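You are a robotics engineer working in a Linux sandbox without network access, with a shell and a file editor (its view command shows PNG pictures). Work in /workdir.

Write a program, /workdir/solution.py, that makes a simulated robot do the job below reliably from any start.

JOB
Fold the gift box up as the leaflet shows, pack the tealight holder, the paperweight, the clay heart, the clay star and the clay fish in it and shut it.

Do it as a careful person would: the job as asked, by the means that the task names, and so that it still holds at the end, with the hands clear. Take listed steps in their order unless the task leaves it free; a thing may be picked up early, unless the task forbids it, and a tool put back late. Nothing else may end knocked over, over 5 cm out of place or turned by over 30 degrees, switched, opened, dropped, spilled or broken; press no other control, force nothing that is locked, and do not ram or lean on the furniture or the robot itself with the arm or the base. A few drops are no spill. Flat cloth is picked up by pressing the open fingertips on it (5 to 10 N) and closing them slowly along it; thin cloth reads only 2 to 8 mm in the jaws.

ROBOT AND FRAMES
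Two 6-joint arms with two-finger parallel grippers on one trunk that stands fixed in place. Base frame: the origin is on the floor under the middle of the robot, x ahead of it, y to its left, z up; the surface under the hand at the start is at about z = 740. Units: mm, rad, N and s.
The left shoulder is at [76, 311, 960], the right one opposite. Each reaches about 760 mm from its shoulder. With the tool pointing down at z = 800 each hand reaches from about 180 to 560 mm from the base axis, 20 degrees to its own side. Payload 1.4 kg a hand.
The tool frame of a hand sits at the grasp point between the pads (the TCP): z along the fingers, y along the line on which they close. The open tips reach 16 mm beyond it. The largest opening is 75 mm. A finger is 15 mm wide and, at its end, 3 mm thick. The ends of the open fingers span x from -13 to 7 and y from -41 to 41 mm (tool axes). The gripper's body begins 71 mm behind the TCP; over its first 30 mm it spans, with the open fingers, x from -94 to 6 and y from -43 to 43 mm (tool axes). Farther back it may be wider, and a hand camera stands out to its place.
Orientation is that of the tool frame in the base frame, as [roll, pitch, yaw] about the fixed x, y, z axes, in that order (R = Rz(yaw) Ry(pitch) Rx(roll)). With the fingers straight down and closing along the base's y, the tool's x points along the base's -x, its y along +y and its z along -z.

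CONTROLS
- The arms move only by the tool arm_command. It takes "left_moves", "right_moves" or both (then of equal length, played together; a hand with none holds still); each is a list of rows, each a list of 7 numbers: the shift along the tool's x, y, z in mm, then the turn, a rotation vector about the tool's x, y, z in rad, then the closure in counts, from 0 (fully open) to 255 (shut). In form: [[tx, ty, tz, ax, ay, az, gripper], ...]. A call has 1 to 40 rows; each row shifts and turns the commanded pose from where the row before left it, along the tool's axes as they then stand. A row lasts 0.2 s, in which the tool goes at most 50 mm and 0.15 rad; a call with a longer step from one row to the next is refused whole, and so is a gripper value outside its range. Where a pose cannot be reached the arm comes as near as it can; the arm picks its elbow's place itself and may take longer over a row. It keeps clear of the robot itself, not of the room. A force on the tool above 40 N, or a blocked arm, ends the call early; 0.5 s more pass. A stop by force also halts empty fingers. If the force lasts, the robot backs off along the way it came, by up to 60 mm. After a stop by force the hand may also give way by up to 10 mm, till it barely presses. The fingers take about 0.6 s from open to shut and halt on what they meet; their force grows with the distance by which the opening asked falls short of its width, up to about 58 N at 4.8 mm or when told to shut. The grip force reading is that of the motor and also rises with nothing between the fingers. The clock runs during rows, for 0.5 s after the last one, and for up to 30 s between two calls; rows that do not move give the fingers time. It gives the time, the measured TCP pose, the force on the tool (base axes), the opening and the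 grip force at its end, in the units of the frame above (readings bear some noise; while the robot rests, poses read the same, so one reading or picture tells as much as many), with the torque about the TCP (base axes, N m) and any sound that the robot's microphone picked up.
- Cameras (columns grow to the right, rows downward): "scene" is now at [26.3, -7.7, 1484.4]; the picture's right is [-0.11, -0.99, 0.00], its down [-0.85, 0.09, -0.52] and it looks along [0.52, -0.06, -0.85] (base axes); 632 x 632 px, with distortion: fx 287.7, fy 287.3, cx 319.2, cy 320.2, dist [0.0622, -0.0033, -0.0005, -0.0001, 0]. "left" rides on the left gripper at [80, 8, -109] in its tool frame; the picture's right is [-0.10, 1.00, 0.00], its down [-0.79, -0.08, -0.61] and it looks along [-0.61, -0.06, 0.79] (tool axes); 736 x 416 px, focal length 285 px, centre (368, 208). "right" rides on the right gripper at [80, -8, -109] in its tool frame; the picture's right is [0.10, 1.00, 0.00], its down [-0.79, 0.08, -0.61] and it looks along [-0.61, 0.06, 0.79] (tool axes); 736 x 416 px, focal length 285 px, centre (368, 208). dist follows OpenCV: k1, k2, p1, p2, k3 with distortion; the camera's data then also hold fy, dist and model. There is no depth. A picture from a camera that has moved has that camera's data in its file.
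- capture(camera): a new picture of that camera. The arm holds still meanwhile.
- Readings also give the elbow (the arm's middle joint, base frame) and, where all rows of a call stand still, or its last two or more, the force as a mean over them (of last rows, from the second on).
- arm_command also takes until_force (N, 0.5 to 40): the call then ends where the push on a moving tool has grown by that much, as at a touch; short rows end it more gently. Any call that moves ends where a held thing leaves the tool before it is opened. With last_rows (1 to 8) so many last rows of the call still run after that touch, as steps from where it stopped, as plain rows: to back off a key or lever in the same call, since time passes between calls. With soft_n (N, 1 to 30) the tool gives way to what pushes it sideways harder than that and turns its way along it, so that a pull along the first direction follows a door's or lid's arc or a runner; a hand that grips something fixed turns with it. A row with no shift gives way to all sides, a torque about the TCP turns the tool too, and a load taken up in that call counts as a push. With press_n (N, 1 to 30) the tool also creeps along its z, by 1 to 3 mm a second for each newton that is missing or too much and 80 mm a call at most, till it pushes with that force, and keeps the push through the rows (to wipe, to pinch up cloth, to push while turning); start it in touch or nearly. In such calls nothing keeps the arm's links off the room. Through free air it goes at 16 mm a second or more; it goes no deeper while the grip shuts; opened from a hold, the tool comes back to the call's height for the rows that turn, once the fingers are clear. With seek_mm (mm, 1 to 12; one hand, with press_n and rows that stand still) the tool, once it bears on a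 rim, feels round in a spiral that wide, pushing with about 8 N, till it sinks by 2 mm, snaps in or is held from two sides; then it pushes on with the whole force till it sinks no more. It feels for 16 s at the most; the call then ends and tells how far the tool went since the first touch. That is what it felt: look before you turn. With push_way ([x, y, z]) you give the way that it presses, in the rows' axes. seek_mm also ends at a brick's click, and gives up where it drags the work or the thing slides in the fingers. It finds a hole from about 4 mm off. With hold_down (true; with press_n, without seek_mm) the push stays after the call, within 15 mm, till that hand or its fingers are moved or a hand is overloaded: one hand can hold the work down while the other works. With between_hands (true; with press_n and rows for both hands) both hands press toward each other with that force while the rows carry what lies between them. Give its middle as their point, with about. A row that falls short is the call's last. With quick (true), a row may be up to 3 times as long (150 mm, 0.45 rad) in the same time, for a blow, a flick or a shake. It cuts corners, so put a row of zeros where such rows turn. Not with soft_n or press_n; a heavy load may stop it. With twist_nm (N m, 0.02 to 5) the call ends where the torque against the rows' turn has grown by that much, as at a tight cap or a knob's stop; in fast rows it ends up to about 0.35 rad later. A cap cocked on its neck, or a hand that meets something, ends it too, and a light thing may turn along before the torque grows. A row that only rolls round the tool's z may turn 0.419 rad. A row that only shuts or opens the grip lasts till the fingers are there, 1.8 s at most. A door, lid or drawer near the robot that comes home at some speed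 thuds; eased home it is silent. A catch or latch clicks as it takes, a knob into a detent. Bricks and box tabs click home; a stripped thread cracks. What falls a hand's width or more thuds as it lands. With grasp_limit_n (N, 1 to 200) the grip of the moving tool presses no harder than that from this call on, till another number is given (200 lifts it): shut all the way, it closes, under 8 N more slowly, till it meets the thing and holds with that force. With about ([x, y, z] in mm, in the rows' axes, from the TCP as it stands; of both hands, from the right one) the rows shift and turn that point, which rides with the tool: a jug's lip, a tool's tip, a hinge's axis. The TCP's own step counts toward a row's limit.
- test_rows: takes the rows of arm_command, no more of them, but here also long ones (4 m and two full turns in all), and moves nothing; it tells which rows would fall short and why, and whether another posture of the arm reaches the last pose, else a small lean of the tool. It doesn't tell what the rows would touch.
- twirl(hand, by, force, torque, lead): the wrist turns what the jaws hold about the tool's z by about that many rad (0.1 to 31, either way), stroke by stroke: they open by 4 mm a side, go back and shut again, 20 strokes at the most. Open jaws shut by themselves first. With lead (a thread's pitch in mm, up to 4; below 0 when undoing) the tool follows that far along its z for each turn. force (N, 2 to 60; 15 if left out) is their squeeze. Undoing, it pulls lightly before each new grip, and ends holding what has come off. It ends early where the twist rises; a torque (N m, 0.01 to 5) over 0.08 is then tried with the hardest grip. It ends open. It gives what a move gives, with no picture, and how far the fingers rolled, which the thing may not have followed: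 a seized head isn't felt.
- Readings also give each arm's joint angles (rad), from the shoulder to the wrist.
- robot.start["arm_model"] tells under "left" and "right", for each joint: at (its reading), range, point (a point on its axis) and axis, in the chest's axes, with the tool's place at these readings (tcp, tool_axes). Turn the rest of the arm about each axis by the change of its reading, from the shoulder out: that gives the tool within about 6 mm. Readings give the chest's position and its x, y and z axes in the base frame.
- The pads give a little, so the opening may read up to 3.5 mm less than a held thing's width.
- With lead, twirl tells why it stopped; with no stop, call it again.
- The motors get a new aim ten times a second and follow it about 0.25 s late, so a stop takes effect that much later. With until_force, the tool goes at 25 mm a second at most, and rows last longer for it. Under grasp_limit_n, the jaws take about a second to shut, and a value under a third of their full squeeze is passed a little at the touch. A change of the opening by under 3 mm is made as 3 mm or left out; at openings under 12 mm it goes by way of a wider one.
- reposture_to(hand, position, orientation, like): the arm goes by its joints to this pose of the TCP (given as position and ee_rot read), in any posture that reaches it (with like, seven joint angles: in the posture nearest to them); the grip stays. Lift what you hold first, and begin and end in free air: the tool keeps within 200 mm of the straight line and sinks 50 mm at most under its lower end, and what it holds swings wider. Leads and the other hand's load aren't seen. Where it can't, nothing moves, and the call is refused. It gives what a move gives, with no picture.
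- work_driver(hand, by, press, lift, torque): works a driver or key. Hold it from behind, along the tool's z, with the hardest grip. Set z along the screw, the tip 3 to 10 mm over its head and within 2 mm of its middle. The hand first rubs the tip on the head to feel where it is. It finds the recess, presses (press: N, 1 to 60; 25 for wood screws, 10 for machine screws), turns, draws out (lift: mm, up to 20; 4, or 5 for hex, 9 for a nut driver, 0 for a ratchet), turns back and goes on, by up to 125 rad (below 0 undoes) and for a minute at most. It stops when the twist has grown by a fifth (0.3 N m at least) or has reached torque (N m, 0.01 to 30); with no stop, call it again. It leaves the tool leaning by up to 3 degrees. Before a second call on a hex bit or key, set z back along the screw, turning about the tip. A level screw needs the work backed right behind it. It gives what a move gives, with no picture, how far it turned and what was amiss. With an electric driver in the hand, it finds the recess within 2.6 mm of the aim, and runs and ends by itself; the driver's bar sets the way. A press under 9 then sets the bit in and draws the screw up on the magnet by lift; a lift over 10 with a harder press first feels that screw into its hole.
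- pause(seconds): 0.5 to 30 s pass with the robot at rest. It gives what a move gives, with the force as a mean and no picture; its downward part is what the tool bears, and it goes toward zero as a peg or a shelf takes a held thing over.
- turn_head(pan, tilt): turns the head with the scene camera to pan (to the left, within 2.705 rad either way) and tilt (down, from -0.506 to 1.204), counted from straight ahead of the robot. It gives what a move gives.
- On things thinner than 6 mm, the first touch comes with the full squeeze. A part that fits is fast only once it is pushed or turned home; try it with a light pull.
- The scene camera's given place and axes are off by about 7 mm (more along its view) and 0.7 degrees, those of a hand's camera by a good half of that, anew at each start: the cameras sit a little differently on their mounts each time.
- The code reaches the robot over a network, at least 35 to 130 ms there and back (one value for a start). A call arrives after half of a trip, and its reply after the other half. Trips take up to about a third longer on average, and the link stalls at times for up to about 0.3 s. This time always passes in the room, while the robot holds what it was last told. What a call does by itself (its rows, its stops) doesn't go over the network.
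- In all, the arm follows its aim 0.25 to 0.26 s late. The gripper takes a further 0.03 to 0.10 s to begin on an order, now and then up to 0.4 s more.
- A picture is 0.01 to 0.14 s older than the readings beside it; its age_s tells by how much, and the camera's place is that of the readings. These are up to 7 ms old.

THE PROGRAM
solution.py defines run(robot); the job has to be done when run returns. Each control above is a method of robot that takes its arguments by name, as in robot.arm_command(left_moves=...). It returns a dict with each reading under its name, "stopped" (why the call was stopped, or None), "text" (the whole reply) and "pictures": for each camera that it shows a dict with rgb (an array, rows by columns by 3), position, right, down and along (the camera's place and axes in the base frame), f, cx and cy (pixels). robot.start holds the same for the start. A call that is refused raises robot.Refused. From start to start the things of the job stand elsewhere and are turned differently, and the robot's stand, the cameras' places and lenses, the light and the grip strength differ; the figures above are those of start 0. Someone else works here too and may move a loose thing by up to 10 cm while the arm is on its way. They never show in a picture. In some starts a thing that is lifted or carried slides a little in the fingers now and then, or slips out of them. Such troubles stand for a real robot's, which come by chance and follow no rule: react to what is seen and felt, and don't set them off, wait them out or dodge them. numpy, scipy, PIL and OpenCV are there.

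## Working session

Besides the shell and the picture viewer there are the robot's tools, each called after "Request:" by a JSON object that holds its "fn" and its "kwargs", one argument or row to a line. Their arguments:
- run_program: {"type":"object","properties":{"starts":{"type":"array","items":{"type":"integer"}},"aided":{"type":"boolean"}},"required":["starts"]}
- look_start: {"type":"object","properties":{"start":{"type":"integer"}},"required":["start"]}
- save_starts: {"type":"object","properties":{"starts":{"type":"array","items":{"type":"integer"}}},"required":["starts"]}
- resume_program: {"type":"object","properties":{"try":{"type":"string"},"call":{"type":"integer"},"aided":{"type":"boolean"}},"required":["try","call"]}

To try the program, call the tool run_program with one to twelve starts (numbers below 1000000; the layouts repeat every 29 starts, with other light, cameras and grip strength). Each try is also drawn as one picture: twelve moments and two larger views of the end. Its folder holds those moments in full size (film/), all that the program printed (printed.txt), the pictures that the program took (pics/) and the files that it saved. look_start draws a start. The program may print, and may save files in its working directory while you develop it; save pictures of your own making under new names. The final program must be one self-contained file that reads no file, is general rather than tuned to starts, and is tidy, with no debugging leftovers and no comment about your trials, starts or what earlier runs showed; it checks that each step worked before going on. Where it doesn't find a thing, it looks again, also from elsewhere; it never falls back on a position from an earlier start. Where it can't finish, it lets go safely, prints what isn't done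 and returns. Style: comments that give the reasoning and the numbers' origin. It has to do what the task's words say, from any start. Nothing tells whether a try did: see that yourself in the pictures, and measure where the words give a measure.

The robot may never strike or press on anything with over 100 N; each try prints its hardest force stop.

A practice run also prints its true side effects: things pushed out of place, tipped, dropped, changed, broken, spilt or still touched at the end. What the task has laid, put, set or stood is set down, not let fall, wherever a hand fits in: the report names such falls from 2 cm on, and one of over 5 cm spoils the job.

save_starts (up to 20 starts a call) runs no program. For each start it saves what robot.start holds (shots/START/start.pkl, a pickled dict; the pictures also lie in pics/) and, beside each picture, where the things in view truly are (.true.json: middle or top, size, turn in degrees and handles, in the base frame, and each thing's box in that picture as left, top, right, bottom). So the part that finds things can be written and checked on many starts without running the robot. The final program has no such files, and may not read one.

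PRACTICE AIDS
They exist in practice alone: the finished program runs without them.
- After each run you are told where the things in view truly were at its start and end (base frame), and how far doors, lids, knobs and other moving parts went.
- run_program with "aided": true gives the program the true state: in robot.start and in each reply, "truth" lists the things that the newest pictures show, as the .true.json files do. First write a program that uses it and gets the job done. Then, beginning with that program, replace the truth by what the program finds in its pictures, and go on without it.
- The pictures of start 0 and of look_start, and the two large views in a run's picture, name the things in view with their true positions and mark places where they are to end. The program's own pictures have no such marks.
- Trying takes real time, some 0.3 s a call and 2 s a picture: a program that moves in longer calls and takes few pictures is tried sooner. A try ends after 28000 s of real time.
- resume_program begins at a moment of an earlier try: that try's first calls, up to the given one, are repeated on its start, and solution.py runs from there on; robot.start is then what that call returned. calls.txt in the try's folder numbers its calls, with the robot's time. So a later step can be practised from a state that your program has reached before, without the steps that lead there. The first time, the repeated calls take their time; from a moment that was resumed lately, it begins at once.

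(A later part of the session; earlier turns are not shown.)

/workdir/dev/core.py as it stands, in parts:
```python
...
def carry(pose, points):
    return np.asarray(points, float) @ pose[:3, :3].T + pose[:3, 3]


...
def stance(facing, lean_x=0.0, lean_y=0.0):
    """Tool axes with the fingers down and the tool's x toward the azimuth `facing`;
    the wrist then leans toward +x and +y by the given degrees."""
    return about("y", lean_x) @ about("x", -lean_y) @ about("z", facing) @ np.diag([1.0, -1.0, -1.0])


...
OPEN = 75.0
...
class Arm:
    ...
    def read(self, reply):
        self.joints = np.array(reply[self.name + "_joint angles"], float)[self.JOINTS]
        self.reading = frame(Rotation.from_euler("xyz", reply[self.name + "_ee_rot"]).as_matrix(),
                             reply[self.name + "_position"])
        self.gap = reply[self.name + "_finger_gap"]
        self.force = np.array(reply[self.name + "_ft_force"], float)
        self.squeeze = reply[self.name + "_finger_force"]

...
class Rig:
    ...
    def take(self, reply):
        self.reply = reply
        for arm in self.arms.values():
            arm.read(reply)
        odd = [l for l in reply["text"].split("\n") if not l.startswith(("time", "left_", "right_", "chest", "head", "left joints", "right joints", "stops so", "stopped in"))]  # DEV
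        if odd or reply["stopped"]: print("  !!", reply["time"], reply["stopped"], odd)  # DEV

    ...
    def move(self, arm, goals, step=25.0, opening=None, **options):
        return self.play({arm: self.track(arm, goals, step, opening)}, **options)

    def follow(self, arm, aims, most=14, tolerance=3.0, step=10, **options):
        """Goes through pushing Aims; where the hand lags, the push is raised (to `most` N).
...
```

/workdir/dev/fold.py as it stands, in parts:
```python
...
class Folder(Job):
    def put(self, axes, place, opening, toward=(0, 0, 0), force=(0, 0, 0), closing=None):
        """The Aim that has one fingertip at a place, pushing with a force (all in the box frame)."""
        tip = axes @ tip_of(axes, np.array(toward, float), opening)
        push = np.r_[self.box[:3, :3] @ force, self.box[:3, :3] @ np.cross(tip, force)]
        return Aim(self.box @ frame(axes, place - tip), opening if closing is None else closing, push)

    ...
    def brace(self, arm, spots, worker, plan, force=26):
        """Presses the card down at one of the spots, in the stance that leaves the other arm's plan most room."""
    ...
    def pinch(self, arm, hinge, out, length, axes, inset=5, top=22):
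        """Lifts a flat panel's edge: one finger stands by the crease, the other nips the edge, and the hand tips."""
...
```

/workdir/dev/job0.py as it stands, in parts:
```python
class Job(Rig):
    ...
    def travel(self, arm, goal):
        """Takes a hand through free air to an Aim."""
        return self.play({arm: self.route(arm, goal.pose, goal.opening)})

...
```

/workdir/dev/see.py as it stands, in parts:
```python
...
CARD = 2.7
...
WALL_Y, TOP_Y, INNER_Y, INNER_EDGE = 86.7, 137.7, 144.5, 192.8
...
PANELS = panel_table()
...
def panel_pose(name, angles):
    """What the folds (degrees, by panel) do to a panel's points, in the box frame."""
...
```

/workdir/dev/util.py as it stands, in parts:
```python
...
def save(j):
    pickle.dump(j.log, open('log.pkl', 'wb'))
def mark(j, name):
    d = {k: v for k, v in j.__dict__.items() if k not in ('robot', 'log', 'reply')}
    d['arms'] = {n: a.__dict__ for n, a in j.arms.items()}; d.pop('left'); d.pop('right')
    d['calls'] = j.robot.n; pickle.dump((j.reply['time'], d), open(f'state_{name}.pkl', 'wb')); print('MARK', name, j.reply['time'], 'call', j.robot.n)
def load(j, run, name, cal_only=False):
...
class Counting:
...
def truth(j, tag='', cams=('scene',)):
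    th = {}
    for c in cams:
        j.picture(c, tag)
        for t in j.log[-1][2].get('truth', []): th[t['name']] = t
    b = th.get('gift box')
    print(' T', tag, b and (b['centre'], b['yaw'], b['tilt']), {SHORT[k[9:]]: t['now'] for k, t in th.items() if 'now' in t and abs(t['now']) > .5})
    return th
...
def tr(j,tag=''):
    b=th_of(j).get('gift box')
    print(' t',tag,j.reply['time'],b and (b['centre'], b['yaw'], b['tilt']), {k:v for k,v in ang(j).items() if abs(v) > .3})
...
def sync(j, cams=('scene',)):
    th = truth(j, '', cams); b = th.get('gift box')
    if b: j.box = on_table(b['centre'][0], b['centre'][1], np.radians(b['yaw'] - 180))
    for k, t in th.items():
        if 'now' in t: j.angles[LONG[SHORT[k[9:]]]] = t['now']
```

```bash
cd /workdir && cat dev/job0.py dev/fold.py dev/util.py dev/e12.py; cat dev/mk.sh dev/o dev/mont.py dev/film.py tmp/lib.py tmp/t2.py
```

```text
class Job(Rig):
    def __init__(self, robot):
        super().__init__(robot)
        self.box = on_table(0, 0, 0)
        self.angles = dict.fromkeys(PANELS, 0.0)

    def card_balls(self):
        balls = raised_balls(self.angles)
        return np.c_[carry(self.box, balls[:, :3]), balls[:, 3]]

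    def route(self, arm, goal, opening):
        """Rows to a pose by way of the joints, which never meet a limit so. The shoulder lifts the hand
        over the things on the table (20 mm high) and over the card that stands."""
        first, last, card = arm.aim_joints, arm.solve(goal)[0], self.card_balls()
        path = np.linspace(first, last, int(np.abs(last - first).max() / .1) + 2)

        def lifted(joints, lift):
            return np.clip(joints + [0, -lift, 0, lift, 0, 0], *(arm.limits + [.03, -.03]).T)

        def clear(joints):
            balls = arm.balls(joints, max(opening, arm.opening))
            return (balls[:, 2] - balls[:, 3]).min() > TABLE + 35 and apart(balls, card) > 18

        lifts = maximum_filter1d([next((lift for lift in np.arange(0, .7, .035) if clear(lifted(joints, lift))), .7)
                                  for joints in path], 5)
        poses = [arm.true_pose(lifted(joints, lift)) for joints, lift in zip(path, lifts)]
        still = np.zeros(6)
        return self.track(arm, [Aim(poses[0], arm.opening, still)] + [Aim(pose, opening, still) for pose in poses[1:] + [goal]], 35)

    def travel(self, arm, goal):
        """Takes a hand through free air to an Aim."""
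        return self.play({arm: self.route(arm, goal.pose, goal.opening)})

    def park(self, *arms):
        """Takes hands up and out to the sides, clear of the box and of the scene camera's view."""
        self.play({arm: self.route(arm, frame(stance(180 + 30 * arm.side), [290, 500 * arm.side, TABLE + 200]), arm.opening)
                   for arm in arms})

    def survey(self):
        self.park(self.left, self.right)
        for pan, tilt in ((0, 1.0), (0, .85), (.25, 1.0), (-.25, 1.0)):
            self.take(self.robot.turn_head(pan=pan, tilt=tilt))
            found = find_blank(View(self.picture("scene")))
            if found:
                self.box, self.scene_camera = found
                return
        raise Trouble("the flat blank is not in sight")

    def viewpoints(self, arm):
        """Poses over the blank that differ as much as they can in the joints, in the order of a short tour."""
        s, poses, joints = arm.side, [], []
        for facing in np.arange(180 - 120, 180 + 121, 30):
            for lean_x, lean_y in ((0, 0), (-25, 0), (0, 30 * s), (-20, 25 * s), (10, 15 * s), (-10, -15 * s)):
                for target, height in (((-30, 60 * s - 40), 110), ((30, 130 * s - 70), 90), ((20, -30), 140)):
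                    axes = self.box[:3, :3] @ stance(facing, lean_x, lean_y)
                    # The target lies a little beyond the fingertips in the picture.
                    sight, camera = axes @ [-.42, 0, .91], axes @ arm.given_mount[:3, 3]
                    spot = carry(self.box, [*target, 0])
                    pose = frame(axes, spot + sight * (height + camera[2]) / sight[2] - camera)
                    if sight[2] < -.6 and pose[0, 3] > 250 and carry(pose, [-94, 0, -70])[0] < self.box[0, 3] + 150 \
                            and arm.room(pose) > .2:
                        poses.append(pose)
                        joints.append(arm.solve(pose)[0])
        joints = np.array(joints) * [2, 2, 1.5, 1.5, 2, .8]
        chosen = [int(np.linalg.norm(joints - joints.mean(0), axis=1).argmin())]
        while len(chosen) < 10:
            chosen.append(int(np.linalg.norm(joints[:, None] - joints[chosen], axis=2).min(1).argmax()))
        tour = [chosen.pop(0)]
        while chosen:
            tour.append(chosen.pop(int(np.linalg.norm(joints[chosen] - joints[tour[-1]], axis=1).argmin())))
        return [poses[i] for i in tour]

    def calibrate(self, arm):
        """The readings are off by degrees, but the blank's outline tells the hand camera's true pose."""
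        sightings, views = [], []
        self.grip(arm, OPEN)
        for pose in self.viewpoints(arm):
            self.travel(arm, Aim(pose, OPEN, None))
            view = View(self.picture(arm.name))
            guess = inv(self.box) @ arm.pose @ arm.mount
            camera, weight, count, scatter = search_outline(view, guess, 9 if len(sightings) < 1 else 4.5)
            print(arm.name, count, round(scatter, 2), (camera[:3, 3] - guess[:3, 3]).round(1))  # DEV
            views.append(view)
            if count >= 70 and scatter < .35:
                sightings.append(Sighting(arm, self.box @ camera, weight))
                fit_arm(arm, sightings)
        misses = fit_arm(arm, sightings, views[0], finger_edges(views, arm.given_mount, OPEN))
        print(misses.round(1), np.degrees(arm.fix[:6]).round(1), arm.fix[6:9].round(1), arm.fix[12:15].round(1))  # DEV
        self.park(arm)


def tip_of(axes, toward, opening):
    """The lowest corner (tool axes) of the fingertip that lies toward that direction."""
    x = np.interp(axes[2, 0], [-.05, .05], [TIP_FRONT, TIP_BACK])
    return np.array([x, np.sign(axes[:, 1] @ toward) * opening / 2, TIP_Z])


class Folder(Job):
    def put(self, axes, place, opening, toward=(0, 0, 0), force=(0, 0, 0), closing=None):
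        """The Aim that has one fingertip at a place, pushing with a force (all in the box frame)."""
        tip = axes @ tip_of(axes, np.array(toward, float), opening)
        push = np.r_[self.box[:3, :3] @ force, self.box[:3, :3] @ np.cross(tip, force)]
        return Aim(self.box @ frame(axes, place - tip), opening if closing is None else closing, push)

    def tip(self, arm, toward=(0, 0, 0)):
        """Where that fingertip is in the box frame."""
        pose = inv(self.box) @ arm.pose
        return carry(pose, tip_of(pose[:3, :3], np.array(toward, float), arm.gap))

    def brace(self, arm, spots, worker, plan, force=26):
        """Presses the card down at one of the spots, in the stance that leaves the other arm's plan most room."""
        swept, joints = [], None
        for aim in plan:
            joints = worker.solve(aim.pose, joints)[0]
            swept.append(worker.balls(joints, aim.opening))
        swept, card = np.vstack(swept), self.card_balls()
        options = []
        for spot in spots:
            for facing in (-60, -30, 0, 30, 60):
                for lean_x, lean_y in ((0, 10), (0, 28), (-18, 20), (18, 20)):
                    axes = stance(180 + facing, lean_x, lean_y * arm.side)
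                    aim = self.put(axes, np.r_[spot, CARD], 0, force=-force * UP)
                    joints = arm.solve(aim.pose)[0]
                    wound = joints + arm.wind_up(joints, aim.push)
                    balls = arm.balls(joints, 0)
                    scores = (apart(balls, swept), apart(arm.balls(wound, 0), swept), 3 * apart(balls, card),
                              150 * arm.room(aim.pose, joints), 3 * (balls[2:, 2] - balls[2:, 3] - TABLE + 10).min())
                    options.append((min(*scores, 45) - 25 * np.abs(wound - joints)[3:].sum(), spot, axes, (facing, lean_x, lean_y, np.round(scores))))
        score, spot, axes, note = max(options, key=lambda option: option[0])
        print("brace", round(score), spot, note)  # DEV
        place = np.r_[spot, CARD]
        self.travel(arm, self.put(axes, place + 10 * UP, 0))
        self.move(arm, [self.put(axes, place, 0), self.put(axes, place, 0, force=-force * UP)], 9)

    def let_go(self, arm, rise=30):
        above = arm.aim.copy()
        above[2, 3] += 4
        higher = above.copy()
        higher[2, 3] += rise
        self.move(arm, [above, higher], 14)

    def pinch(self, arm, hinge, out, length, axes, inset=5, top=22):
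        """Lifts a flat panel's edge: one finger stands by the crease, the other nips the edge, and the hand tips."""
        spindle, anchor = np.cross(out, UP), hinge * [1, 1, 0] - inset * out + CARD * UP

        def aim(tilt, opening, press=0, rise=0, closing=None):
            return self.put(turn(np.radians(tilt) * spindle) @ axes, anchor + rise * UP, opening, -out, -press * UP, closing)

        nip = length + inset
        wide, level = nip + 8, -3
        self.travel(arm, aim(level, wide, rise=10))
        good = 0
        for _ in range(5):
            self.move(arm, [aim(level, wide), aim(level, wide, 26)], 9)
            self.play({arm: [aim(level, max(g, nip), 26, closing=g) for g in (nip + 4, nip, nip - 4, *[nip - 14] * 4)]}, grasp_limit_n=14)
            held = arm.gap
            print("pinch", held - length, arm.squeeze, self.tip(arm, -out), self.tip(arm, out), arm.force)  # DEV
            self.play({arm: [aim(tilt, nip, 26, closing=nip - 14) for tilt in np.arange(level, top, 1.5)]})
            print(arm.gap - length, arm.squeeze, arm.force); tr(self)  # DEV
            good += arm.squeeze > 3
            self.play({arm: [aim(top, wide, 24)] * 2 + [aim(tilt, wide, 20) for tilt in np.linspace(top, level, 6)]})
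            self.move(arm, [aim(level, wide), aim(level, wide, rise=5)], 12); tr(self, "rest")
            if good == 2:
                break
        self.let_go(arm)

    def arc(self, hinge, out, length, axes, rest, angle, stiffness=.11):
        """Aims that fold a raised panel on to an angle, with the flat inner face of one finger."""
        def aim(x, z, opening, push=(0, 0, 0)):
            return self.put(axes, hinge + x * out + z * UP, opening, out, push)

        lift, fold, radius = [aim(length + 7, 45, OPEN), aim(length + 7, 0, OPEN), aim(length, 0, OPEN, -3 * out)], [], length - 12
        bite = length * np.sin(np.radians(rest))
        for a in np.arange(rest, 42, 5):
            c, s = np.cos(np.radians(a)), np.sin(np.radians(a))
            lift.append(aim(length * c, length * s - bite, OPEN, -7 * out))
        for a in np.r_[np.arange(54, angle - 5, 14), angle]:
            c, s = np.cos(np.radians(a)), np.sin(np.radians(a))
            force, opening = stiffness * (.4 * a + 7) + 2.5, np.interp(a, [40, 80], [OPEN, 34])
            if a < 90:
                fold.append(aim(length * c + s, length * s - 11, opening, force * (.5 * c * UP - out)))
            else:
                fold.append(aim(radius * c + s, radius * s - c, opening, force * (c * UP - s * out)))
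        return lift, fold, [aim(-12, length - 8, 34), aim(14, length - 5, 34), aim(14, length + 25, 34)]

    def push_over(self, arm, lift, fold, leave):
        self.move(arm, lift[1:], 10); tr(self)
        miss = self.follow(arm, fold, 13)
        self.move(arm, leave, 14); tr(self)

    def ear_plan(self, arm, ear, angle):
        """Aims that take an ear flat between the jaws and roll it about its crease. Of the two ways round
        that the hand can take it, the one that keeps the joints farther from their limits is chosen."""
        panel, rest = PANELS[ear], self.angles[PANELS[ear].parent]
        upright = panel_pose(ear, {ear: 0, panel.parent: 90})[:3, :3]

        def aim(a, opening, rise=0, side=85, twist=None):
            pose = panel_pose(ear, {ear: a, panel.parent: side})
            axes = panel_pose(ear, {ear: a if twist is None else twist, panel.parent: 85})[:3, :3] @ upright.T @ grip
            tip = carry(pose, panel.hinge + 38 * panel.out + 2 * PANELS[panel.parent].out) + rise * UP
            return Aim(self.box @ frame(axes, tip - axes @ [1, 0, TIP_Z]), opening, np.zeros(6))

        plans, start = [], self.angles[ear]
        for facing, lean in ((0, 22), (0, 10), (180, 0), (180, -15)):
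            grip = stance(90 * panel.out[1] + facing, 0, lean * panel.out[1])
            for ahead in (0, 15, 30):
                take = [aim(start, 50, 45, rest, start + ahead), aim(start, 50, 0, rest, start + ahead),
                        aim(start, 25, 0, (rest + 85) / 2, start + ahead), aim(start + ahead, 0)]
                roll = [aim(a, 0) for a in np.linspace(start + ahead, angle, 15)]
                leave = [aim(a, 0) for a in np.linspace(angle, 90, 5)] + [aim(88, 30), aim(88, 30, 0, rest), aim(88, 30, 45, rest)]
                room = min(arm.room(a.pose) for a in (take[0], roll[0], roll[7], roll[-1]))
                plans.append((min(room, .45) - .003 * ahead, (facing, lean, ahead), take, roll, leave))
        best = max(plans, key=lambda plan: plan[0])
        print(ear, best[:2])  # DEV
        if best[0] < .02:
            raise Trouble(f"the {ear} is out of reach")
        return best[2:]

    def fold_ear(self, arm, holder, spots, ear, angle):
        take, roll, leave = self.ear_plan(arm, ear, angle)
        self.travel(arm, take[0])
        self.brace(holder, spots, arm, take + roll, 22)
        self.move(arm, take[1:] + take[-1:] * 4, 12, grasp_limit_n=30); tr(self); print(arm.gap)
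        self.move(arm, roll, 10); tr(self)
        self.take(self.robot.pause(seconds=5))
        self.move(arm, leave, 12); tr(self)
        self.let_go(holder)
        self.park(holder)

    def drag(self, goal, spots):
        """Slides the blank to a pose, each hand pressing a fingertip on its spot."""
        start, stances = self.box, {}
        for arm in spots:
            stances[arm] = stance(180 - 20 * arm.side, 0, 15 * arm.side)
            self.travel(arm, self.put(stances[arm], np.r_[spots[arm], CARD + 10], 0))

        def aims(press, pulls):
            return {arm: self.put(stances[arm], np.r_[spots[arm], CARD], 0, force=pulls[arm] @ self.box[:3, :3] - press * UP) for arm in spots}

        still = dict.fromkeys(spots, np.zeros(3))
        self.play({arm: self.track(arm, [aims(0, still)[arm], aims(12, still)[arm]], 9) for arm in spots})
        ways = {arm: carry(goal, np.r_[spots[arm], 0]) - carry(start, np.r_[spots[arm], 0]) for arm in spots}
        count = int(max(np.linalg.norm(way) for way in ways.values()) / 7) + 1
        pulls, tracks = {arm: unit(way) * min(5, np.linalg.norm(way) / 3) for arm, way in ways.items()}, {arm: [] for arm in spots}
        for i in range(count + 1):
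            self.box = between(start, goal, i / count)
            for arm, aim in aims(12, pulls).items():
                tracks[arm].append(aim)
        self.play(tracks); tr(self)
        for _ in range(4):
            misses = {arm: (arm.aim[:3, 3] - arm.pose[:3, 3]) * [1, 1, 0] for arm in spots}
            print(list(misses.values()))
            if max(np.linalg.norm(miss) for miss in misses.values()) < 5:
                break
            pulls = {arm: .3 * miss + unit(miss) * min(6, np.linalg.norm(miss)) for arm, miss in misses.items()}
            self.play({arm: self.track(arm, aim, 7) for arm, aim in aims(12, pulls).items()}); tr(self)
        self.play({arm: self.track(arm, aims(10, still)[arm], 9) for arm in spots})
        for arm in spots:
            self.let_go(arm)
        self.park(*spots)


import pickle, glob, os
np.set_printoptions(precision=1, suppress=True, linewidth=170)
def save(j):
    pickle.dump(j.log, open('log.pkl', 'wb'))
def mark(j, name):
    d = {k: v for k, v in j.__dict__.items() if k not in ('robot', 'log', 'reply')}
    d['arms'] = {n: a.__dict__ for n, a in j.arms.items()}; d.pop('left'); d.pop('right')
    d['calls'] = j.robot.n; pickle.dump((j.reply['time'], d), open(f'state_{name}.pkl', 'wb')); print('MARK', name, j.reply['time'], 'call', j.robot.n)
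def load(j, run, name, cal_only=False):
    t, d = pickle.load(open(glob.glob(f'/workdir/runs/{run}*/state_{name}.pkl')[0], 'rb'))
    for n, a in d.pop('arms').items():
        if cal_only:
            A = j.arms[n]; q = A.solve(A.aim)[0]
            for k in ('at', 'points', 'axes', 'tool', 'fix'): setattr(A, k, a[k])
            A.aim = A.pose
        else: j.arms[n].__dict__.update(a)
    j.__dict__.update(d); j.robot.n = d.get('calls', 47); j.fails = 0
class Counting:
    def __init__(s, robot): s.r = robot; s.n = 0; s.start = robot.start; s.Refused = robot.Refused
    def __getattr__(s, k):
        f = getattr(s.r, k)
        def g(*a, **kw):
            s.n += 1; return f(*a, **kw)
        return g
SHORT = {'right side': 'ns', 'left side': 'fs', 'right front ear': 'nfe', 'left front ear': 'ffe', 'right back ear': 'nbe', 'left back ear': 'fbe', 'front wall': 'fw', 'wall top': 'top', 'inner wall': 'iw', 'back wall': 'bw', 'lid': 'lid', 'lid flap': 'flap', 'right lid wing': 'nw', 'left lid wing': 'fwg'}
def truth(j, tag='', cams=('scene',)):
    th = {}
    for c in cams:
        j.picture(c, tag)
        for t in j.log[-1][2].get('truth', []): th[t['name']] = t
    b = th.get('gift box')
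    print(' T', tag, b and (b['centre'], b['yaw'], b['tilt']), {SHORT[k[9:]]: t['now'] for k, t in th.items() if 'now' in t and abs(t['now']) > .5})
    return th
def show(j, arm, tag='', pt=(0, 0, TIP_Z)):
    B = inv(j.box); pt = np.array(pt, float)
    print('  ', tag, arm.name[0], 'aim', carry(B @ arm.aim, pt), 'is', carry(B @ arm.pose, pt), 'rot', np.degrees(turn_of(B @ arm.pose @ inv(B @ arm.aim))), 'F', B[:3, :3] @ arm.force, 'gap', arm.gap)
def at(j, axes, where, pt=(0, 0, TIP_Z), F=None, gap=None):
    P = j.box @ frame(axes, np.array(where, float) - axes @ np.array(pt, float))
    if F is None and gap is None: return P
    F = j.box[:3, :3] @ np.array((0, 0, 0) if F is None else F, float)
    return Aim(P, gap, np.r_[F, np.cross(P[:3, :3] @ np.array(pt, float), F)])
import builtins
def print(*a):
    with open('out.txt', 'a') as f: builtins.print(*a, file=f)
def th_of(j): return {t['name']:t for t in j.reply.get('truth',[])}
def ang(j): return {SHORT[k[9:]]: t['now'] for k, t in th_of(j).items() if 'now' in t}
def tr(j,tag=''):
    b=th_of(j).get('gift box')
    print(' t',tag,j.reply['time'],b and (b['centre'], b['yaw'], b['tilt']), {k:v for k,v in ang(j).items() if abs(v) > .3})
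def rebox(j):
    b=th_of(j)['gift box'];j.box=on_table(b['centre'][0],b['centre'][1],np.radians(b['yaw']-180))
LONG = dict(ns='near side', fs='far side', nfe='near front ear', ffe='far front ear', nbe='near back ear', fbe='far back ear', fw='front', top='top', iw='inner', bw='back', lid='lid', flap='flap', nw='near wing', fwg='far wing')
def sync(j, cams=('scene',)):
    th = truth(j, '', cams); b = th.get('gift box')
    if b: j.box = on_table(b['centre'][0], b['centre'][1], np.radians(b['yaw'] - 180))
    for k, t in th.items():
        if 'now' in t: j.angles[LONG[SHORT[k[9:]]]] = t['now']
def run(robot):
    j=Folder(Counting(robot));L,R=j.left,j.right;load(j,'026','fe');sync(j,('scene',));j.angles['far side']=69
    j.fold_ear(L,R,[(0,-200)],'near front ear',146);sync(j,('left',));j.park(L)
    j.drag(on_table(385,50,np.radians(-3)),{L:(0,112),R:(0,-220)});sync(j);mark(j,'drag')
    for ear in ('far back ear','near back ear'):
        j.nearest=999;j.fold_ear(R,L,[(0,112)],ear,156);sync(j,('right',));print(j.nearest)
    j.park(R);sync(j);mark(j,'ears')
    save(j)
#!/bin/bash
# usage: mk.sh file...   concatenates into solution.py
cd /workdir/dev; cat "$@" | grep -v '^from base\|^from vis' > ../solution.py
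#!/bin/bash
d=$(ls -d /workdir/runs/* | tail -1); date +%H:%M; cat $d/out.txt; tail -8 $d/printed.txt
import sys,pickle,numpy as np,cv2
# mont.py run cols scale idx...
run=sys.argv[1];cols=int(sys.argv[2]);sc=float(sys.argv[3])
import glob
d=glob.glob(f'/workdir/runs/{run}*')[0]
L=pickle.load(open(d+'/log.pkl','rb'))
idx=[int(i) for i in sys.argv[4:]] or range(len(L))
ims=[]
for i in idx:
    c,tag,r=L[i];im=r['pictures'][c]['rgb']
    im=im[::-1,::-1] if c!='scene' else cv2.resize(im[200:430,110:517],(736,416),interpolation=cv2.INTER_CUBIC)
    im=cv2.resize(np.ascontiguousarray(im),None,fx=sc,fy=sc,interpolation=cv2.INTER_AREA if sc<1 else cv2.INTER_CUBIC)
    cv2.putText(im,f'{i} {c[0]} {tag}',(5,15),0,.5,(255,255,0),1);ims.append(im)
while len(ims)%cols: ims.append(ims[0]*0)
cv2.imwrite('/workdir/tmp/m.png',np.vstack([np.hstack(ims[i:i+cols]) for i in range(0,len(ims),cols)])[:,:,::-1])
import sys,glob,cv2,numpy as np
d=glob.glob(f'/workdir/runs/{sys.argv[1]}*')[0];fs=sorted(glob.glob(d+'/film/*'))
idx=[int(i) for i in sys.argv[2:]];ims=[]
for i in idx:
    im=cv2.imread(fs[i]);h=im.shape[0];k=h/632;im=cv2.resize(im[int(170*k):int(450*k),int(130*k):int(500*k)],(555,420),interpolation=cv2.INTER_CUBIC);cv2.putText(im,fs[i].split('/')[-1],(5,15),0,.5,(0,0,255),1);ims.append(im)
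print([f.split('/')[-1] for f in fs]);cv2.imwrite('/workdir/tmp/m.png',np.hstack(ims))
for f in ('core','see','job0','fold'): exec(open(f'/workdir/dev/{f}.py').read())
import pickle,glob
np.set_printoptions(precision=2,suppress=True,linewidth=200)
class Fake:
    def __init__(s,n=18): s.start=pickle.load(open(f'/workdir/shots/{n}/start.pkl','rb'))
j=Folder(Fake());L,R=j.left,j.right;j.box=on_table(412,99,np.radians(2))
exec(open('/workdir/tmp/lib.py').read())
exec(open('/workdir/dev/util.py').read().replace("def print(*a):","def print_(*a):"))
np.set_printoptions(precision=2,suppress=True,linewidth=200)
j.robot.n=0;load(j,'023','pinched')
a=j.put(stance(240,0,-28),np.r_[60,-20,CARD],0)
for dz in (0,40,74,100,130):
    P=a.pose.copy();P[2,3]+=dz;print(R.solve(P))
P=a.pose.copy();P[2,3]+=74
R.aim=P;R.aim_joints=R.solve(P)[0]
above=P.copy();above[2,3]=TABLE+130
goal = frame(stance(180 + 30 * R.side), [290, 500 * R.side, TABLE + 200])
q=R.aim_joints
for r in j.track(R,[above]+j.swing(R,goal,above[2,3])[1:]+[goal],40)[:6]:
    q,m=R.solve(r.pose,q);print(q,m,r.pose[:3,3])
```

View /workdir/tmp/leaf2.png

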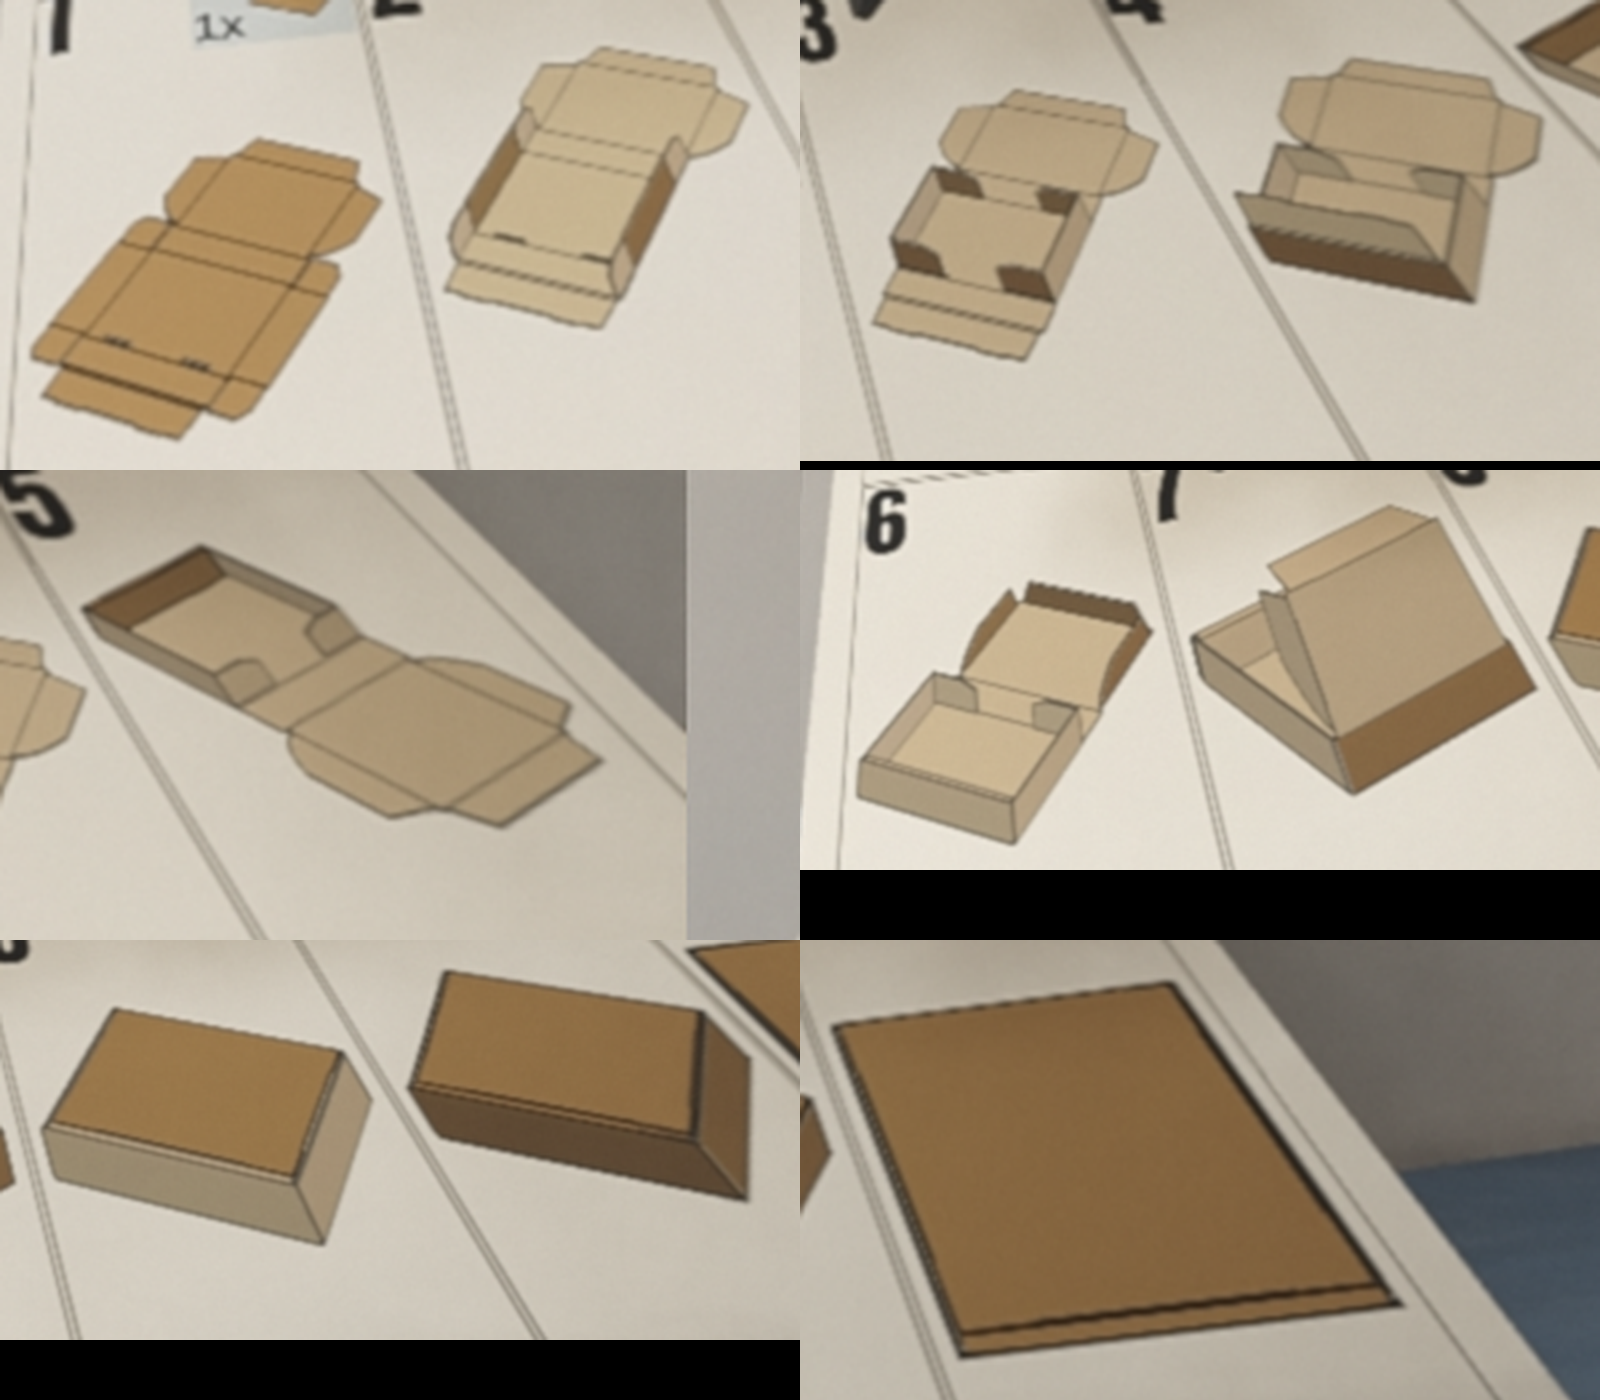

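```bash
cd /workdir && python dev/mont.py 028 2 0.8 && cat runs/028*/out.txt | tail -30; ls runs/028*; nproc; free -g
```

```text
 T  ([408.0, 102.0, 742.0], -177.0, 0) {'nfe': -1.3, 'ffe': 88.1, 'ns': 67.0}
near front ear (0.405, (180, 0, 15))
brace 38 (0, -200) (60, -18, 20, array([ 93., 121., 255., 146.,  43.]))
 t  439.0 ([408.0, 102.0, 742.0], -177.0, 0) {'nfe': 13.0, 'fw': 0.5}
2.4
 t  445.5 ([408.0, 102.0, 744.0], -177.0, 2) {'nfe': 145.4, 'ns': 87.4, 'bw': 1.7, 'fw': 0.5}
 t  455.7 ([408.0, 102.0, 741.0], -177.0, 0) {'nfe': 84.9, 'ns': 69.2, 'fw': 0.4}
 T  ([408.0, 102.0, 742.0], -177.0, 0) {'nfe': 84.9, 'ns': 69.2, 'ffe': 88.0, 'nbe': -0.8, 'fs': 68.7}
 t  482.6 ([385.0, 59.0, 742.0], 179.0, 0) {'ffe': 90.6, 'nfe': 84.6}
[array([ 5. , -0.4,  0. ]), array([-2. ,  4.5,  0. ])]
 T  ([385.0, 59.0, 742.0], 179.0, 0) {'nfe': 84.6, 'ffe': 88.1}
MARK drag 492.7 call 176
far back ear (np.float64(0.2583283181740794), (0, 10, 0))
brace 36 (0, 112) (60, 0, 28, array([ 53.,  82., 115., 142.,  44.]))
 t  508.4 ([385.0, 59.0, 741.0], 179.0, 0) {'fbe': -1.2, 'ffe': 88.1, 'nfe': 84.6, 'fs': 84.1}
2.2
 t  514.9 ([385.0, 59.0, 741.0], 179.0, 0) {'fbe': 154.0, 'fs': 84.6, 'ffe': 88.0, 'nfe': 84.5, 'ns': 68.9}
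 t  525.1 ([385.0, 59.0, 741.0], 179.0, 0) {'fbe': 90.1, 'nfe': 84.5, 'ffe': 88.0, 'fs': 68.9, 'ns': 68.9}
 T  ([385.0, 59.0, 742.0], 179.0, 0) {'fbe': 90.1, 'fs': 68.9, 'ffe': 88.0, 'nbe': -0.8, 'ns': 68.9}
52.821109375789646
near back ear (np.float64(0.15464388719981267), (180, 0, 30))
brace 39 (0, 112) (-60, 0, 28, array([ 48.,  53.,  55., 149.,  43.]))
 t  545.4 ([385.0, 59.0, 742.0], 179.0, 0) {'nbe': 24.4, 'ffe': 88.0, 'nfe': 84.5, 'ns': 73.7}
9.6
 t  551.8 ([386.0, 57.0, 741.0], -180.0, 0) {'nbe': 153.4, 'ns': 82.3, 'ffe': 88.0, 'nfe': 84.5, 'fs': 68.9}
 t  562.0 ([386.0, 57.0, 742.0], -180.0, 0) {'nbe': 89.9, 'ffe': 88.0, 'nfe': 84.5, 'ns': 69.4, 'bw': -0.5, 'fs': 68.9}
 T  ([386.0, 57.0, 742.0], -180.0, 0) {'nbe': 89.9, 'ns': 69.4, 'fbe': 90.1, 'nfe': 84.5, 'fs': 68.9}
47.52470223775913
 T  ([386.0, 57.0, 742.0], -180.0, 0) {'nfe': 84.5, 'ffe': 88.0}
MARK ears 575.6 call 198
calls.txt
film
film.png
log.pkl
out.txt
pics
printed.txt
solution.py
state_drag.pkl
state_ears.pkl
2
               total        used        free      shared  buff/cache   available
Mem:               3           0           3           0           0           3
Swap:              0           0           0
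```

View /workdir/tmp/m.png

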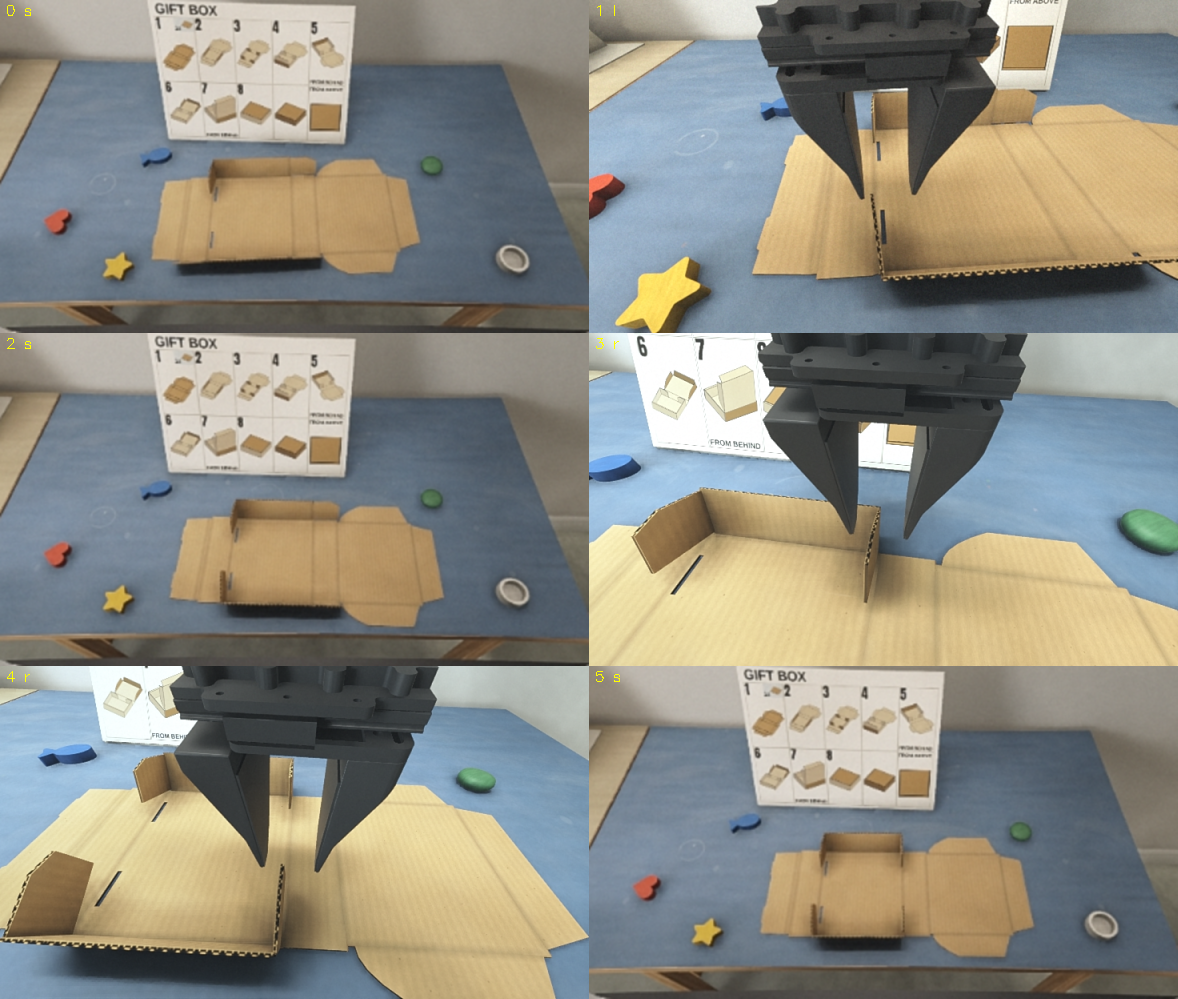

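```bash
cd /workdir
cat > dev/front.py <<'E'


def strip_point(folds, reach):
    """A point on the inner wall's outer face, `reach` from its crease, and the way into that face."""
    pose = panel_pose("inner", dict(zip(("front", "top", "inner"), folds)))
    return carry(pose, [0, INNER_Y + reach, 0]), pose[:3, 2]


class Front(Folder):
    def curl_plan(self):
        out, length = PANELS["front"].out, INNER_EDGE - INNER_Y
        axes = stance(180, 0, 8)

        def aim(place, opening=OPEN, push=(0, 0, 0)):
            return self.put(axes, place + [-8, 0, 0], opening, out, push)

        edge = np.array([0, INNER_EDGE, CARD / 2])
        lift = [aim(edge + [0, 7, 45]), aim(edge + [0, 7, 0]), aim(edge, OPEN, -2 * out)]
        fold = []
        for a in (7, 12, 18, 24, 30):
            point, _ = strip_point((a, a, a), length)
            fold.append(aim(point - [0, 1, 11], OPEN if a < 20 else 50, -3.5 * out))
        for folds in ((36, 40, 40), (38, 50, 50), (30, 62, 62), (22, 72, 72), (15, 80, 80)):
            point, way = strip_point(folds, 36)
            fold.append(aim(point, 30, (2 + .05 * folds[1]) * way))
        leave = [aim(strip_point(folds, 36)[0], 30) for folds in ((22, 72, 72), (20, 55, 55), (10, 35, 35))]
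        return lift, fold, leave + [aim(np.array([0, 160, 100.]), 30)]

    def roll_plan(self):
        out = PANELS["front"].out

        def aim(y, z, lean, opening, push=(0, 0, 0)):
            return self.put(stance(180, 0, lean), np.array([-8, y, z]), opening, out, push)

        lift = [aim(160, 75, 25, OPEN), aim(146, 4, 25, OPEN)]
        rise = [aim(y, z, 25, OPEN, force * np.array([0, -.9, .4])) for y, z, force in ((130, 6, 4), (118, 14, 5), (108, 26, 5))]
        rise += [aim(97, 34, 25, OPEN, [0, -6, 1]), aim(88, 36, 25, OPEN, [0, -7, 0])]
        roll = [aim(88, 38, 28, 60, [0, -7, 0]), aim(88, 36, 25, 48, [0, -7, -2]), aim(88, 32, 17, 44, [0, -7, -4]),
                aim(88, 28, 10, 40, [0, -7, -4]), aim(88, 24, 4, 34, [0, -6, -4]), aim(88, 21, 0, 27, [0, -5, -3]),
                aim(88, 17, 0, 19, [0, -4, -2]), aim(88, 15, 0, 8, [0, -3, -2])]
        return lift, rise, roll
E
cat > dev/e13.py <<'E'
def run(robot):
    j=Front(Counting(robot));L,R=j.left,j.right;load(j,'028','ears');j.loud=('fw','top','iw','ffe','nfe','ns','fs')
    P=PANELS['top']
    j.pinch(L,P.hinge,P.out,INNER_EDGE-TOP_Y,stance(180,0,0));sync(j,('left',));mark(j,'pinch')
    lift,fold,leave=j.curl_plan()
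    j.travel(L,lift[0]);j.brace(R,[(0,-45),(-30,-45)],L,lift+fold)
    mark(j,'braced')
    j.move(L,lift[1:],10);tr(j)
    for k in range(0,len(fold),5):
        j.follow(L,fold[k:k+5],11);truth(j,'',('left','right'))
    j.take(robot.pause(seconds=3));j.robot.n+=1
    j.move(L,leave,14);sync(j,('left','right'));mark(j,'curled')
    save(j)
E
dev/mk.sh core.py see.py job0.py fold.py front.py util.py e13.py; python -c "import ast;ast.parse(open('solution.py').read())"
```

```text
(no output)
```

Request:
{"fn": "resume_program", "kwargs": {
  "try": "runs/028_start18",
  "call": 198,
  "aided": true
}}

```text
start 18: the program ran to its end; ended at 658 s after 35 calls; force stops 0; side effects: gift is still touched; picture: runs/029_start18/film.png
truly, at the start (base frame, mm): gift box middle [412.0, 99.0, 741.0], turned -178.0 degrees; tealight holder middle [312.0, -414.0, 749.0], turned 127.0 degrees; gift box inside top [412.0, 97.0, 743.0], turned -178.0 degrees; paperweight middle [535.0, -299.0, 749.0], turned -63.0 degrees; clay heart middle [388.0, 496.0, 748.0], turned 177.0 degrees; clay star middle [292.0, 346.0, 748.0], turned -171.0 degrees; clay fish middle [554.0, 331.0, 748.0], turned 111.0 degrees; gift box right lid wing middle [307.0, -127.0, 741.0], turned to 0.0 degrees (shut 90.0, open 0.0); gift box right back ear middle [294.0, -17.0, 741.0], turned to 0.0 degrees (shut 90.0, open 0.0); gift box lid middle [419.0, -121.0, 741.0], turned to 0.0 degrees (shut 90.0, open 0.0); gift box back wall middle [416.0, -14.0, 741.0], turned to -0.0 degrees (shut 90.0, open 0.0); gift box lid flap middle [422.0, -223.0, 741.0], turned to 0.0 degrees (shut 90.0, open 0.0); gift box right side middle [290.0, 95.0, 741.0], turned to 0.0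 degrees (shut 90.0, open 0.0); gift box left lid wing middle [531.0, -120.0, 741.0], turned to 0.0 degrees (shut 90.0, open 0.0); gift box left back ear middle [538.0, -9.0, 741.0], turned to 0.0 degrees (shut 90.0, open 0.0); gift box left side middle [534.0, 102.0, 741.0], turned to 0.0 degrees (shut 90.0, open 0.0)
truly, at the end (base frame, mm): gift box middle [386.0, 56.0, 741.0], turned -180.0 degrees; gift box inside top [386.0, 54.0, 743.0], turned -180.0 degrees; clay heart middle [388.0, 496.0, 748.0], turned 177.0 degrees; clay star middle [292.0, 346.0, 748.0], turned -171.0 degrees; clay fish middle [554.0, 331.0, 748.0], turned 111.0 degrees; gift box back wall middle [386.0, -56.0, 741.0], turned to 0.1 degrees (shut 90.0, open 0.0); gift box left back ear middle [465.0, -27.0, 776.0], turned to 90.0 degrees (shut 90.0, open 0.0); gift box right back ear middle [307.0, -27.0, 775.0], turned to 89.8 degrees (shut 90.0, open 0.0); gift box left side middle [491.0, 56.0, 765.0], turned to 68.8 degrees (shut 90.0, open 0.0); gift box wall top middle [385.0, 197.0, 742.0], turned to 0.8 degrees (shut 90.0, open 0.0); gift box front wall middle [385.0, 168.0, 742.0], turned to 0.1 degrees (shut 90.0, open 0.0); gift box inner wall middle [385.0, 226.0, 742.0], turned to -0.7 degrees (shut 90.0, open 0.0); gift box right front ear middle [307.0, 142.0, 776.0], turned to 84.4 degrees (shut 90.0, open 0.0); gift box right side middle [280.0, 56.0, 765.0], turned to 69.3 degrees (shut 90.0, open 0.0); gift box left front ear middle [464.0, 140.0, 776.0], turned to 88.0 degrees (shut 90.0, open 0.0); gift box lid middle [386.0, -163.0, 742.0], turned to -0.1 degrees (shut 90.0, open 0.0)
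truly, parts that move: gift box right lid wing turns from 90 (shut) to 0 (open) degrees: 0 at the start, 0 to 0.2 on the way, 0.2 at the end; gift box right back ear turns from 90 (shut) to 0 (open) degrees: 0 at the start, -0.8 to 153.5 on the way, 89.8 at the end; gift box lid turns from 90 (shut) to 0 (open) degrees: 0 at the start, -0.1 to 0.1 on the way, -0.1 at the end; gift box back wall turns from 90 (shut) to 0 (open) degrees: -0 at the start, -0.5 to 1.7 on the way, 0.1 at the end; gift box lid flap turns from 90 (shut) to 0 (open) degrees: 0 at the start, 0 to 0.2 on the way, 0.2 at the end; gift box right side turns from 90 (shut) to 0 (open) degrees: 0 at the start, 0 to 87.4 on the way, 69.3 at the end; gift box left lid wing turns from 90 (shut) to 0 (open) degrees: 0 at the start, 0 to 0.2 on the way, 0.2 at the end; gift box left back ear turns from 90 (shut) to 0 (open) degrees: 0 at the start, -1.2 to 154 on the way, 90 at the end
```

```bash
cd /workdir && dev/o; python dev/mont.py 029 2 0.8
```

```text
12:34
pinch 8.299999999999976 13.2 [  1.1 134.8  -0.6] [  1.2 198.2  -2.9] [ 1.7  1.  22.9]
6.399999999999977 10.3 [ 1.2  1.2 22.7]
 t  599.0 ([386.0, 58.0, 742.0], -180.0, 0) {'iw': 14.6, 'top': 14.9, 'ffe': 96.4, 'nfe': 84.5, 'fs': 68.9, 'ns': 69.4, 'fbe': 90.1, 'nbe': 89.8}
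 t rest 603.0 ([386.0, 57.0, 742.0], -180.0, 0) {'iw': -0.6, 'top': 0.7, 'ffe': 88.1, 'nfe': 84.5, 'fs': 68.9, 'ns': 69.4, 'fbe': 90.1, 'nbe': 89.8}
pinch 12.199999999999974 8.4 [  1.7 131.8  -0.1] [  2.1 199.   -2.6] [ 1.5  0.  21.9]
9.399999999999977 8.7 [-0.5  1.4 23.5]
 t  621.2 ([386.0, 57.0, 741.0], -180.0, 0) {'iw': 14.6, 'top': 15.0, 'nfe': 84.5, 'ffe': 101.0, 'fs': 68.8, 'ns': 69.3, 'fbe': 90.0, 'nbe': 89.8}
 t rest 625.3 ([386.0, 56.0, 742.0], -180.0, 0) {'iw': -0.7, 'top': 0.8, 'ffe': 88.1, 'nfe': 84.5, 'fs': 68.8, 'ns': 69.3, 'fbe': 90.0, 'nbe': 89.8}
 T  ([386.0, 56.0, 742.0], -180.0, 0) {'iw': -0.7, 'top': 0.8, 'ffe': 88.1, 'nfe': 84.5, 'fs': 68.8, 'ns': 69.3, 'fbe': 90.0, 'nbe': 89.8}
MARK pinch 626.7 call 211
brace 37 (0, -45) (30, -18, 20, array([ 43.,  76.,  75., 175.,  42.]))
MARK braced 638.2 call 214
 t  640.0 ([386.0, 56.0, 741.0], -180.0, 0) {'top': 0.8, 'iw': -0.7, 'fbe': 90.0, 'nbe': 89.8, 'nfe': 84.5, 'ffe': 88.1, 'fs': 68.8}
   f [ -7.1 153.4  34.1] miss [-3.3 15.7 -2.2] F 3.5 gap 74.5 0.1 {'top': 0.8, 'fw': 0.1, 'iw': -0.7, 'nfe': 84.5, 'ffe': 88.1, 'fs': 68.8} [386.0, 56.0, 741.0]
   f [ -7.1 146.6  50.9] miss [-2.3  4.8  0.8] F 1.0 gap 74.5 0.0 {'top': 0.8, 'fw': 0.1, 'iw': -0.7, 'nfe': 84.5, 'ffe': 88.1, 'fs': 68.8} [386.0, 56.0, 741.0]
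   f [ -7.1 134.1  68.3] miss [-1.5 -0.1  2.1] F 0.0 gap 74.5 0.0 {'top': 0.8, 'fw': 0.1, 'iw': -0.7, 'nfe': 84.5, 'ffe': 88.1, 'fs': 68.8} [386.0, 56.0, 741.0]
   f [ -7.1 130.4  79.8] miss [-1.5  0.4 -1.3] F 0.0 gap 53.5 0.0 {'fw': 0.1, 'top': 0.8, 'iw': -0.7, 'nfe': 84.5, 'ffe': 88.1, 'fs': 68.8} [386.0, 56.0, 741.0]
   f [ -7.1 111.9  88.2] miss [-0.1 -0.   1. ] F 0.0 gap 50.5 0.1 {'fw': 0.1, 'nfe': 84.5, 'top': 0.8, 'ffe': 88.0, 'iw': -0.7, 'fs': 68.8} [386.0, 56.0, 741.0]
 T  ([386.0, 56.0, 741.0], -180.0, 0) {'fbe': 90.0, 'nbe': 89.8, 'nfe': 84.5, 'top': 0.8, 'ffe': 88.0, 'iw': -0.7, 'fs': 68.8}
   f [ -7.1 102.2  87.6] miss [-4.2 16.7 -1.5] F 4.0 gap 38.5 0.0 {'fw': 0.1, 'nfe': 84.4, 'ffe': 88.0, 'top': 0.8, 'fs': 68.8, 'ns': 69.3} [386.0, 56.0, 741.0]
   f [-7.1 88.5 81.4] miss [-1.1  6.5 -0.2] F 2.0 gap 29.5 0.1 {'nfe': 84.4, 'fw': 0.1, 'ffe': 88.0, 'top': 0.8, 'fs': 68.8, 'iw': -0.7} [386.0, 56.0, 741.0]
   f [-7.1 86.1 67.4] miss [-1.4  3.3 -1.3] F 1.4 gap 29.5 0.1 {'fw': 0.1, 'nfe': 84.4, 'ffe': 88.0, 'top': 0.8, 'iw': -0.7, 'fs': 68.8} [386.0, 56.0, 741.0]
   f [-7.1 86.1 54. ] miss [-1.1  3.  -0.3] F 1.9 gap 29.5 0.1 {'fw': 0.1, 'nfe': 84.4, 'top': 0.8, 'ffe': 88.0, 'iw': -0.7, 'fs': 68.8} [386.0, 56.0, 741.0]
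   f [-7.1 86.8 42.5] miss [-0.2  1.6  0.4] F 2.3 gap 29.5 0.1 {'fw': 0.1, 'nfe': 84.4, 'top': 0.8, 'ffe': 88.0, 'iw': -0.7, 'fs': 68.8} [386.0, 56.0, 741.0]
 T  ([386.0, 56.0, 741.0], -180.0, 0) {'nfe': 84.4, 'top': 0.8, 'fbe': 90.0, 'ffe': 88.0, 'nbe': 89.8, 'iw': -0.7, 'fs': 68.8}
 T  ([386.0, 56.0, 741.0], -180.0, 0) {'fbe': 90.0, 'nbe': 89.8, 'fs': 68.8, 'top': 0.8, 'iw': -0.7, 'nfe': 84.4, 'ns': 69.3}
MARK curled 658.1 call 233
```

```bash
cd /workdir && sed -i "s/P=PANELS\['top'\]/P=PANELS['inner']/; s/j.pinch(L,P.hinge,P.out,INNER_EDGE-TOP_Y,stance(180,0,0))/j.pinch(L,P.hinge+[-8,0,0],P.out,INNER_EDGE-INNER_Y,stance(180,-10,0),inset=0.5,top=24)/" dev/e13.py && dev/mk.sh core.py see.py job0.py fold.py front.py util.py e13.py
```

```text
(no output)
```

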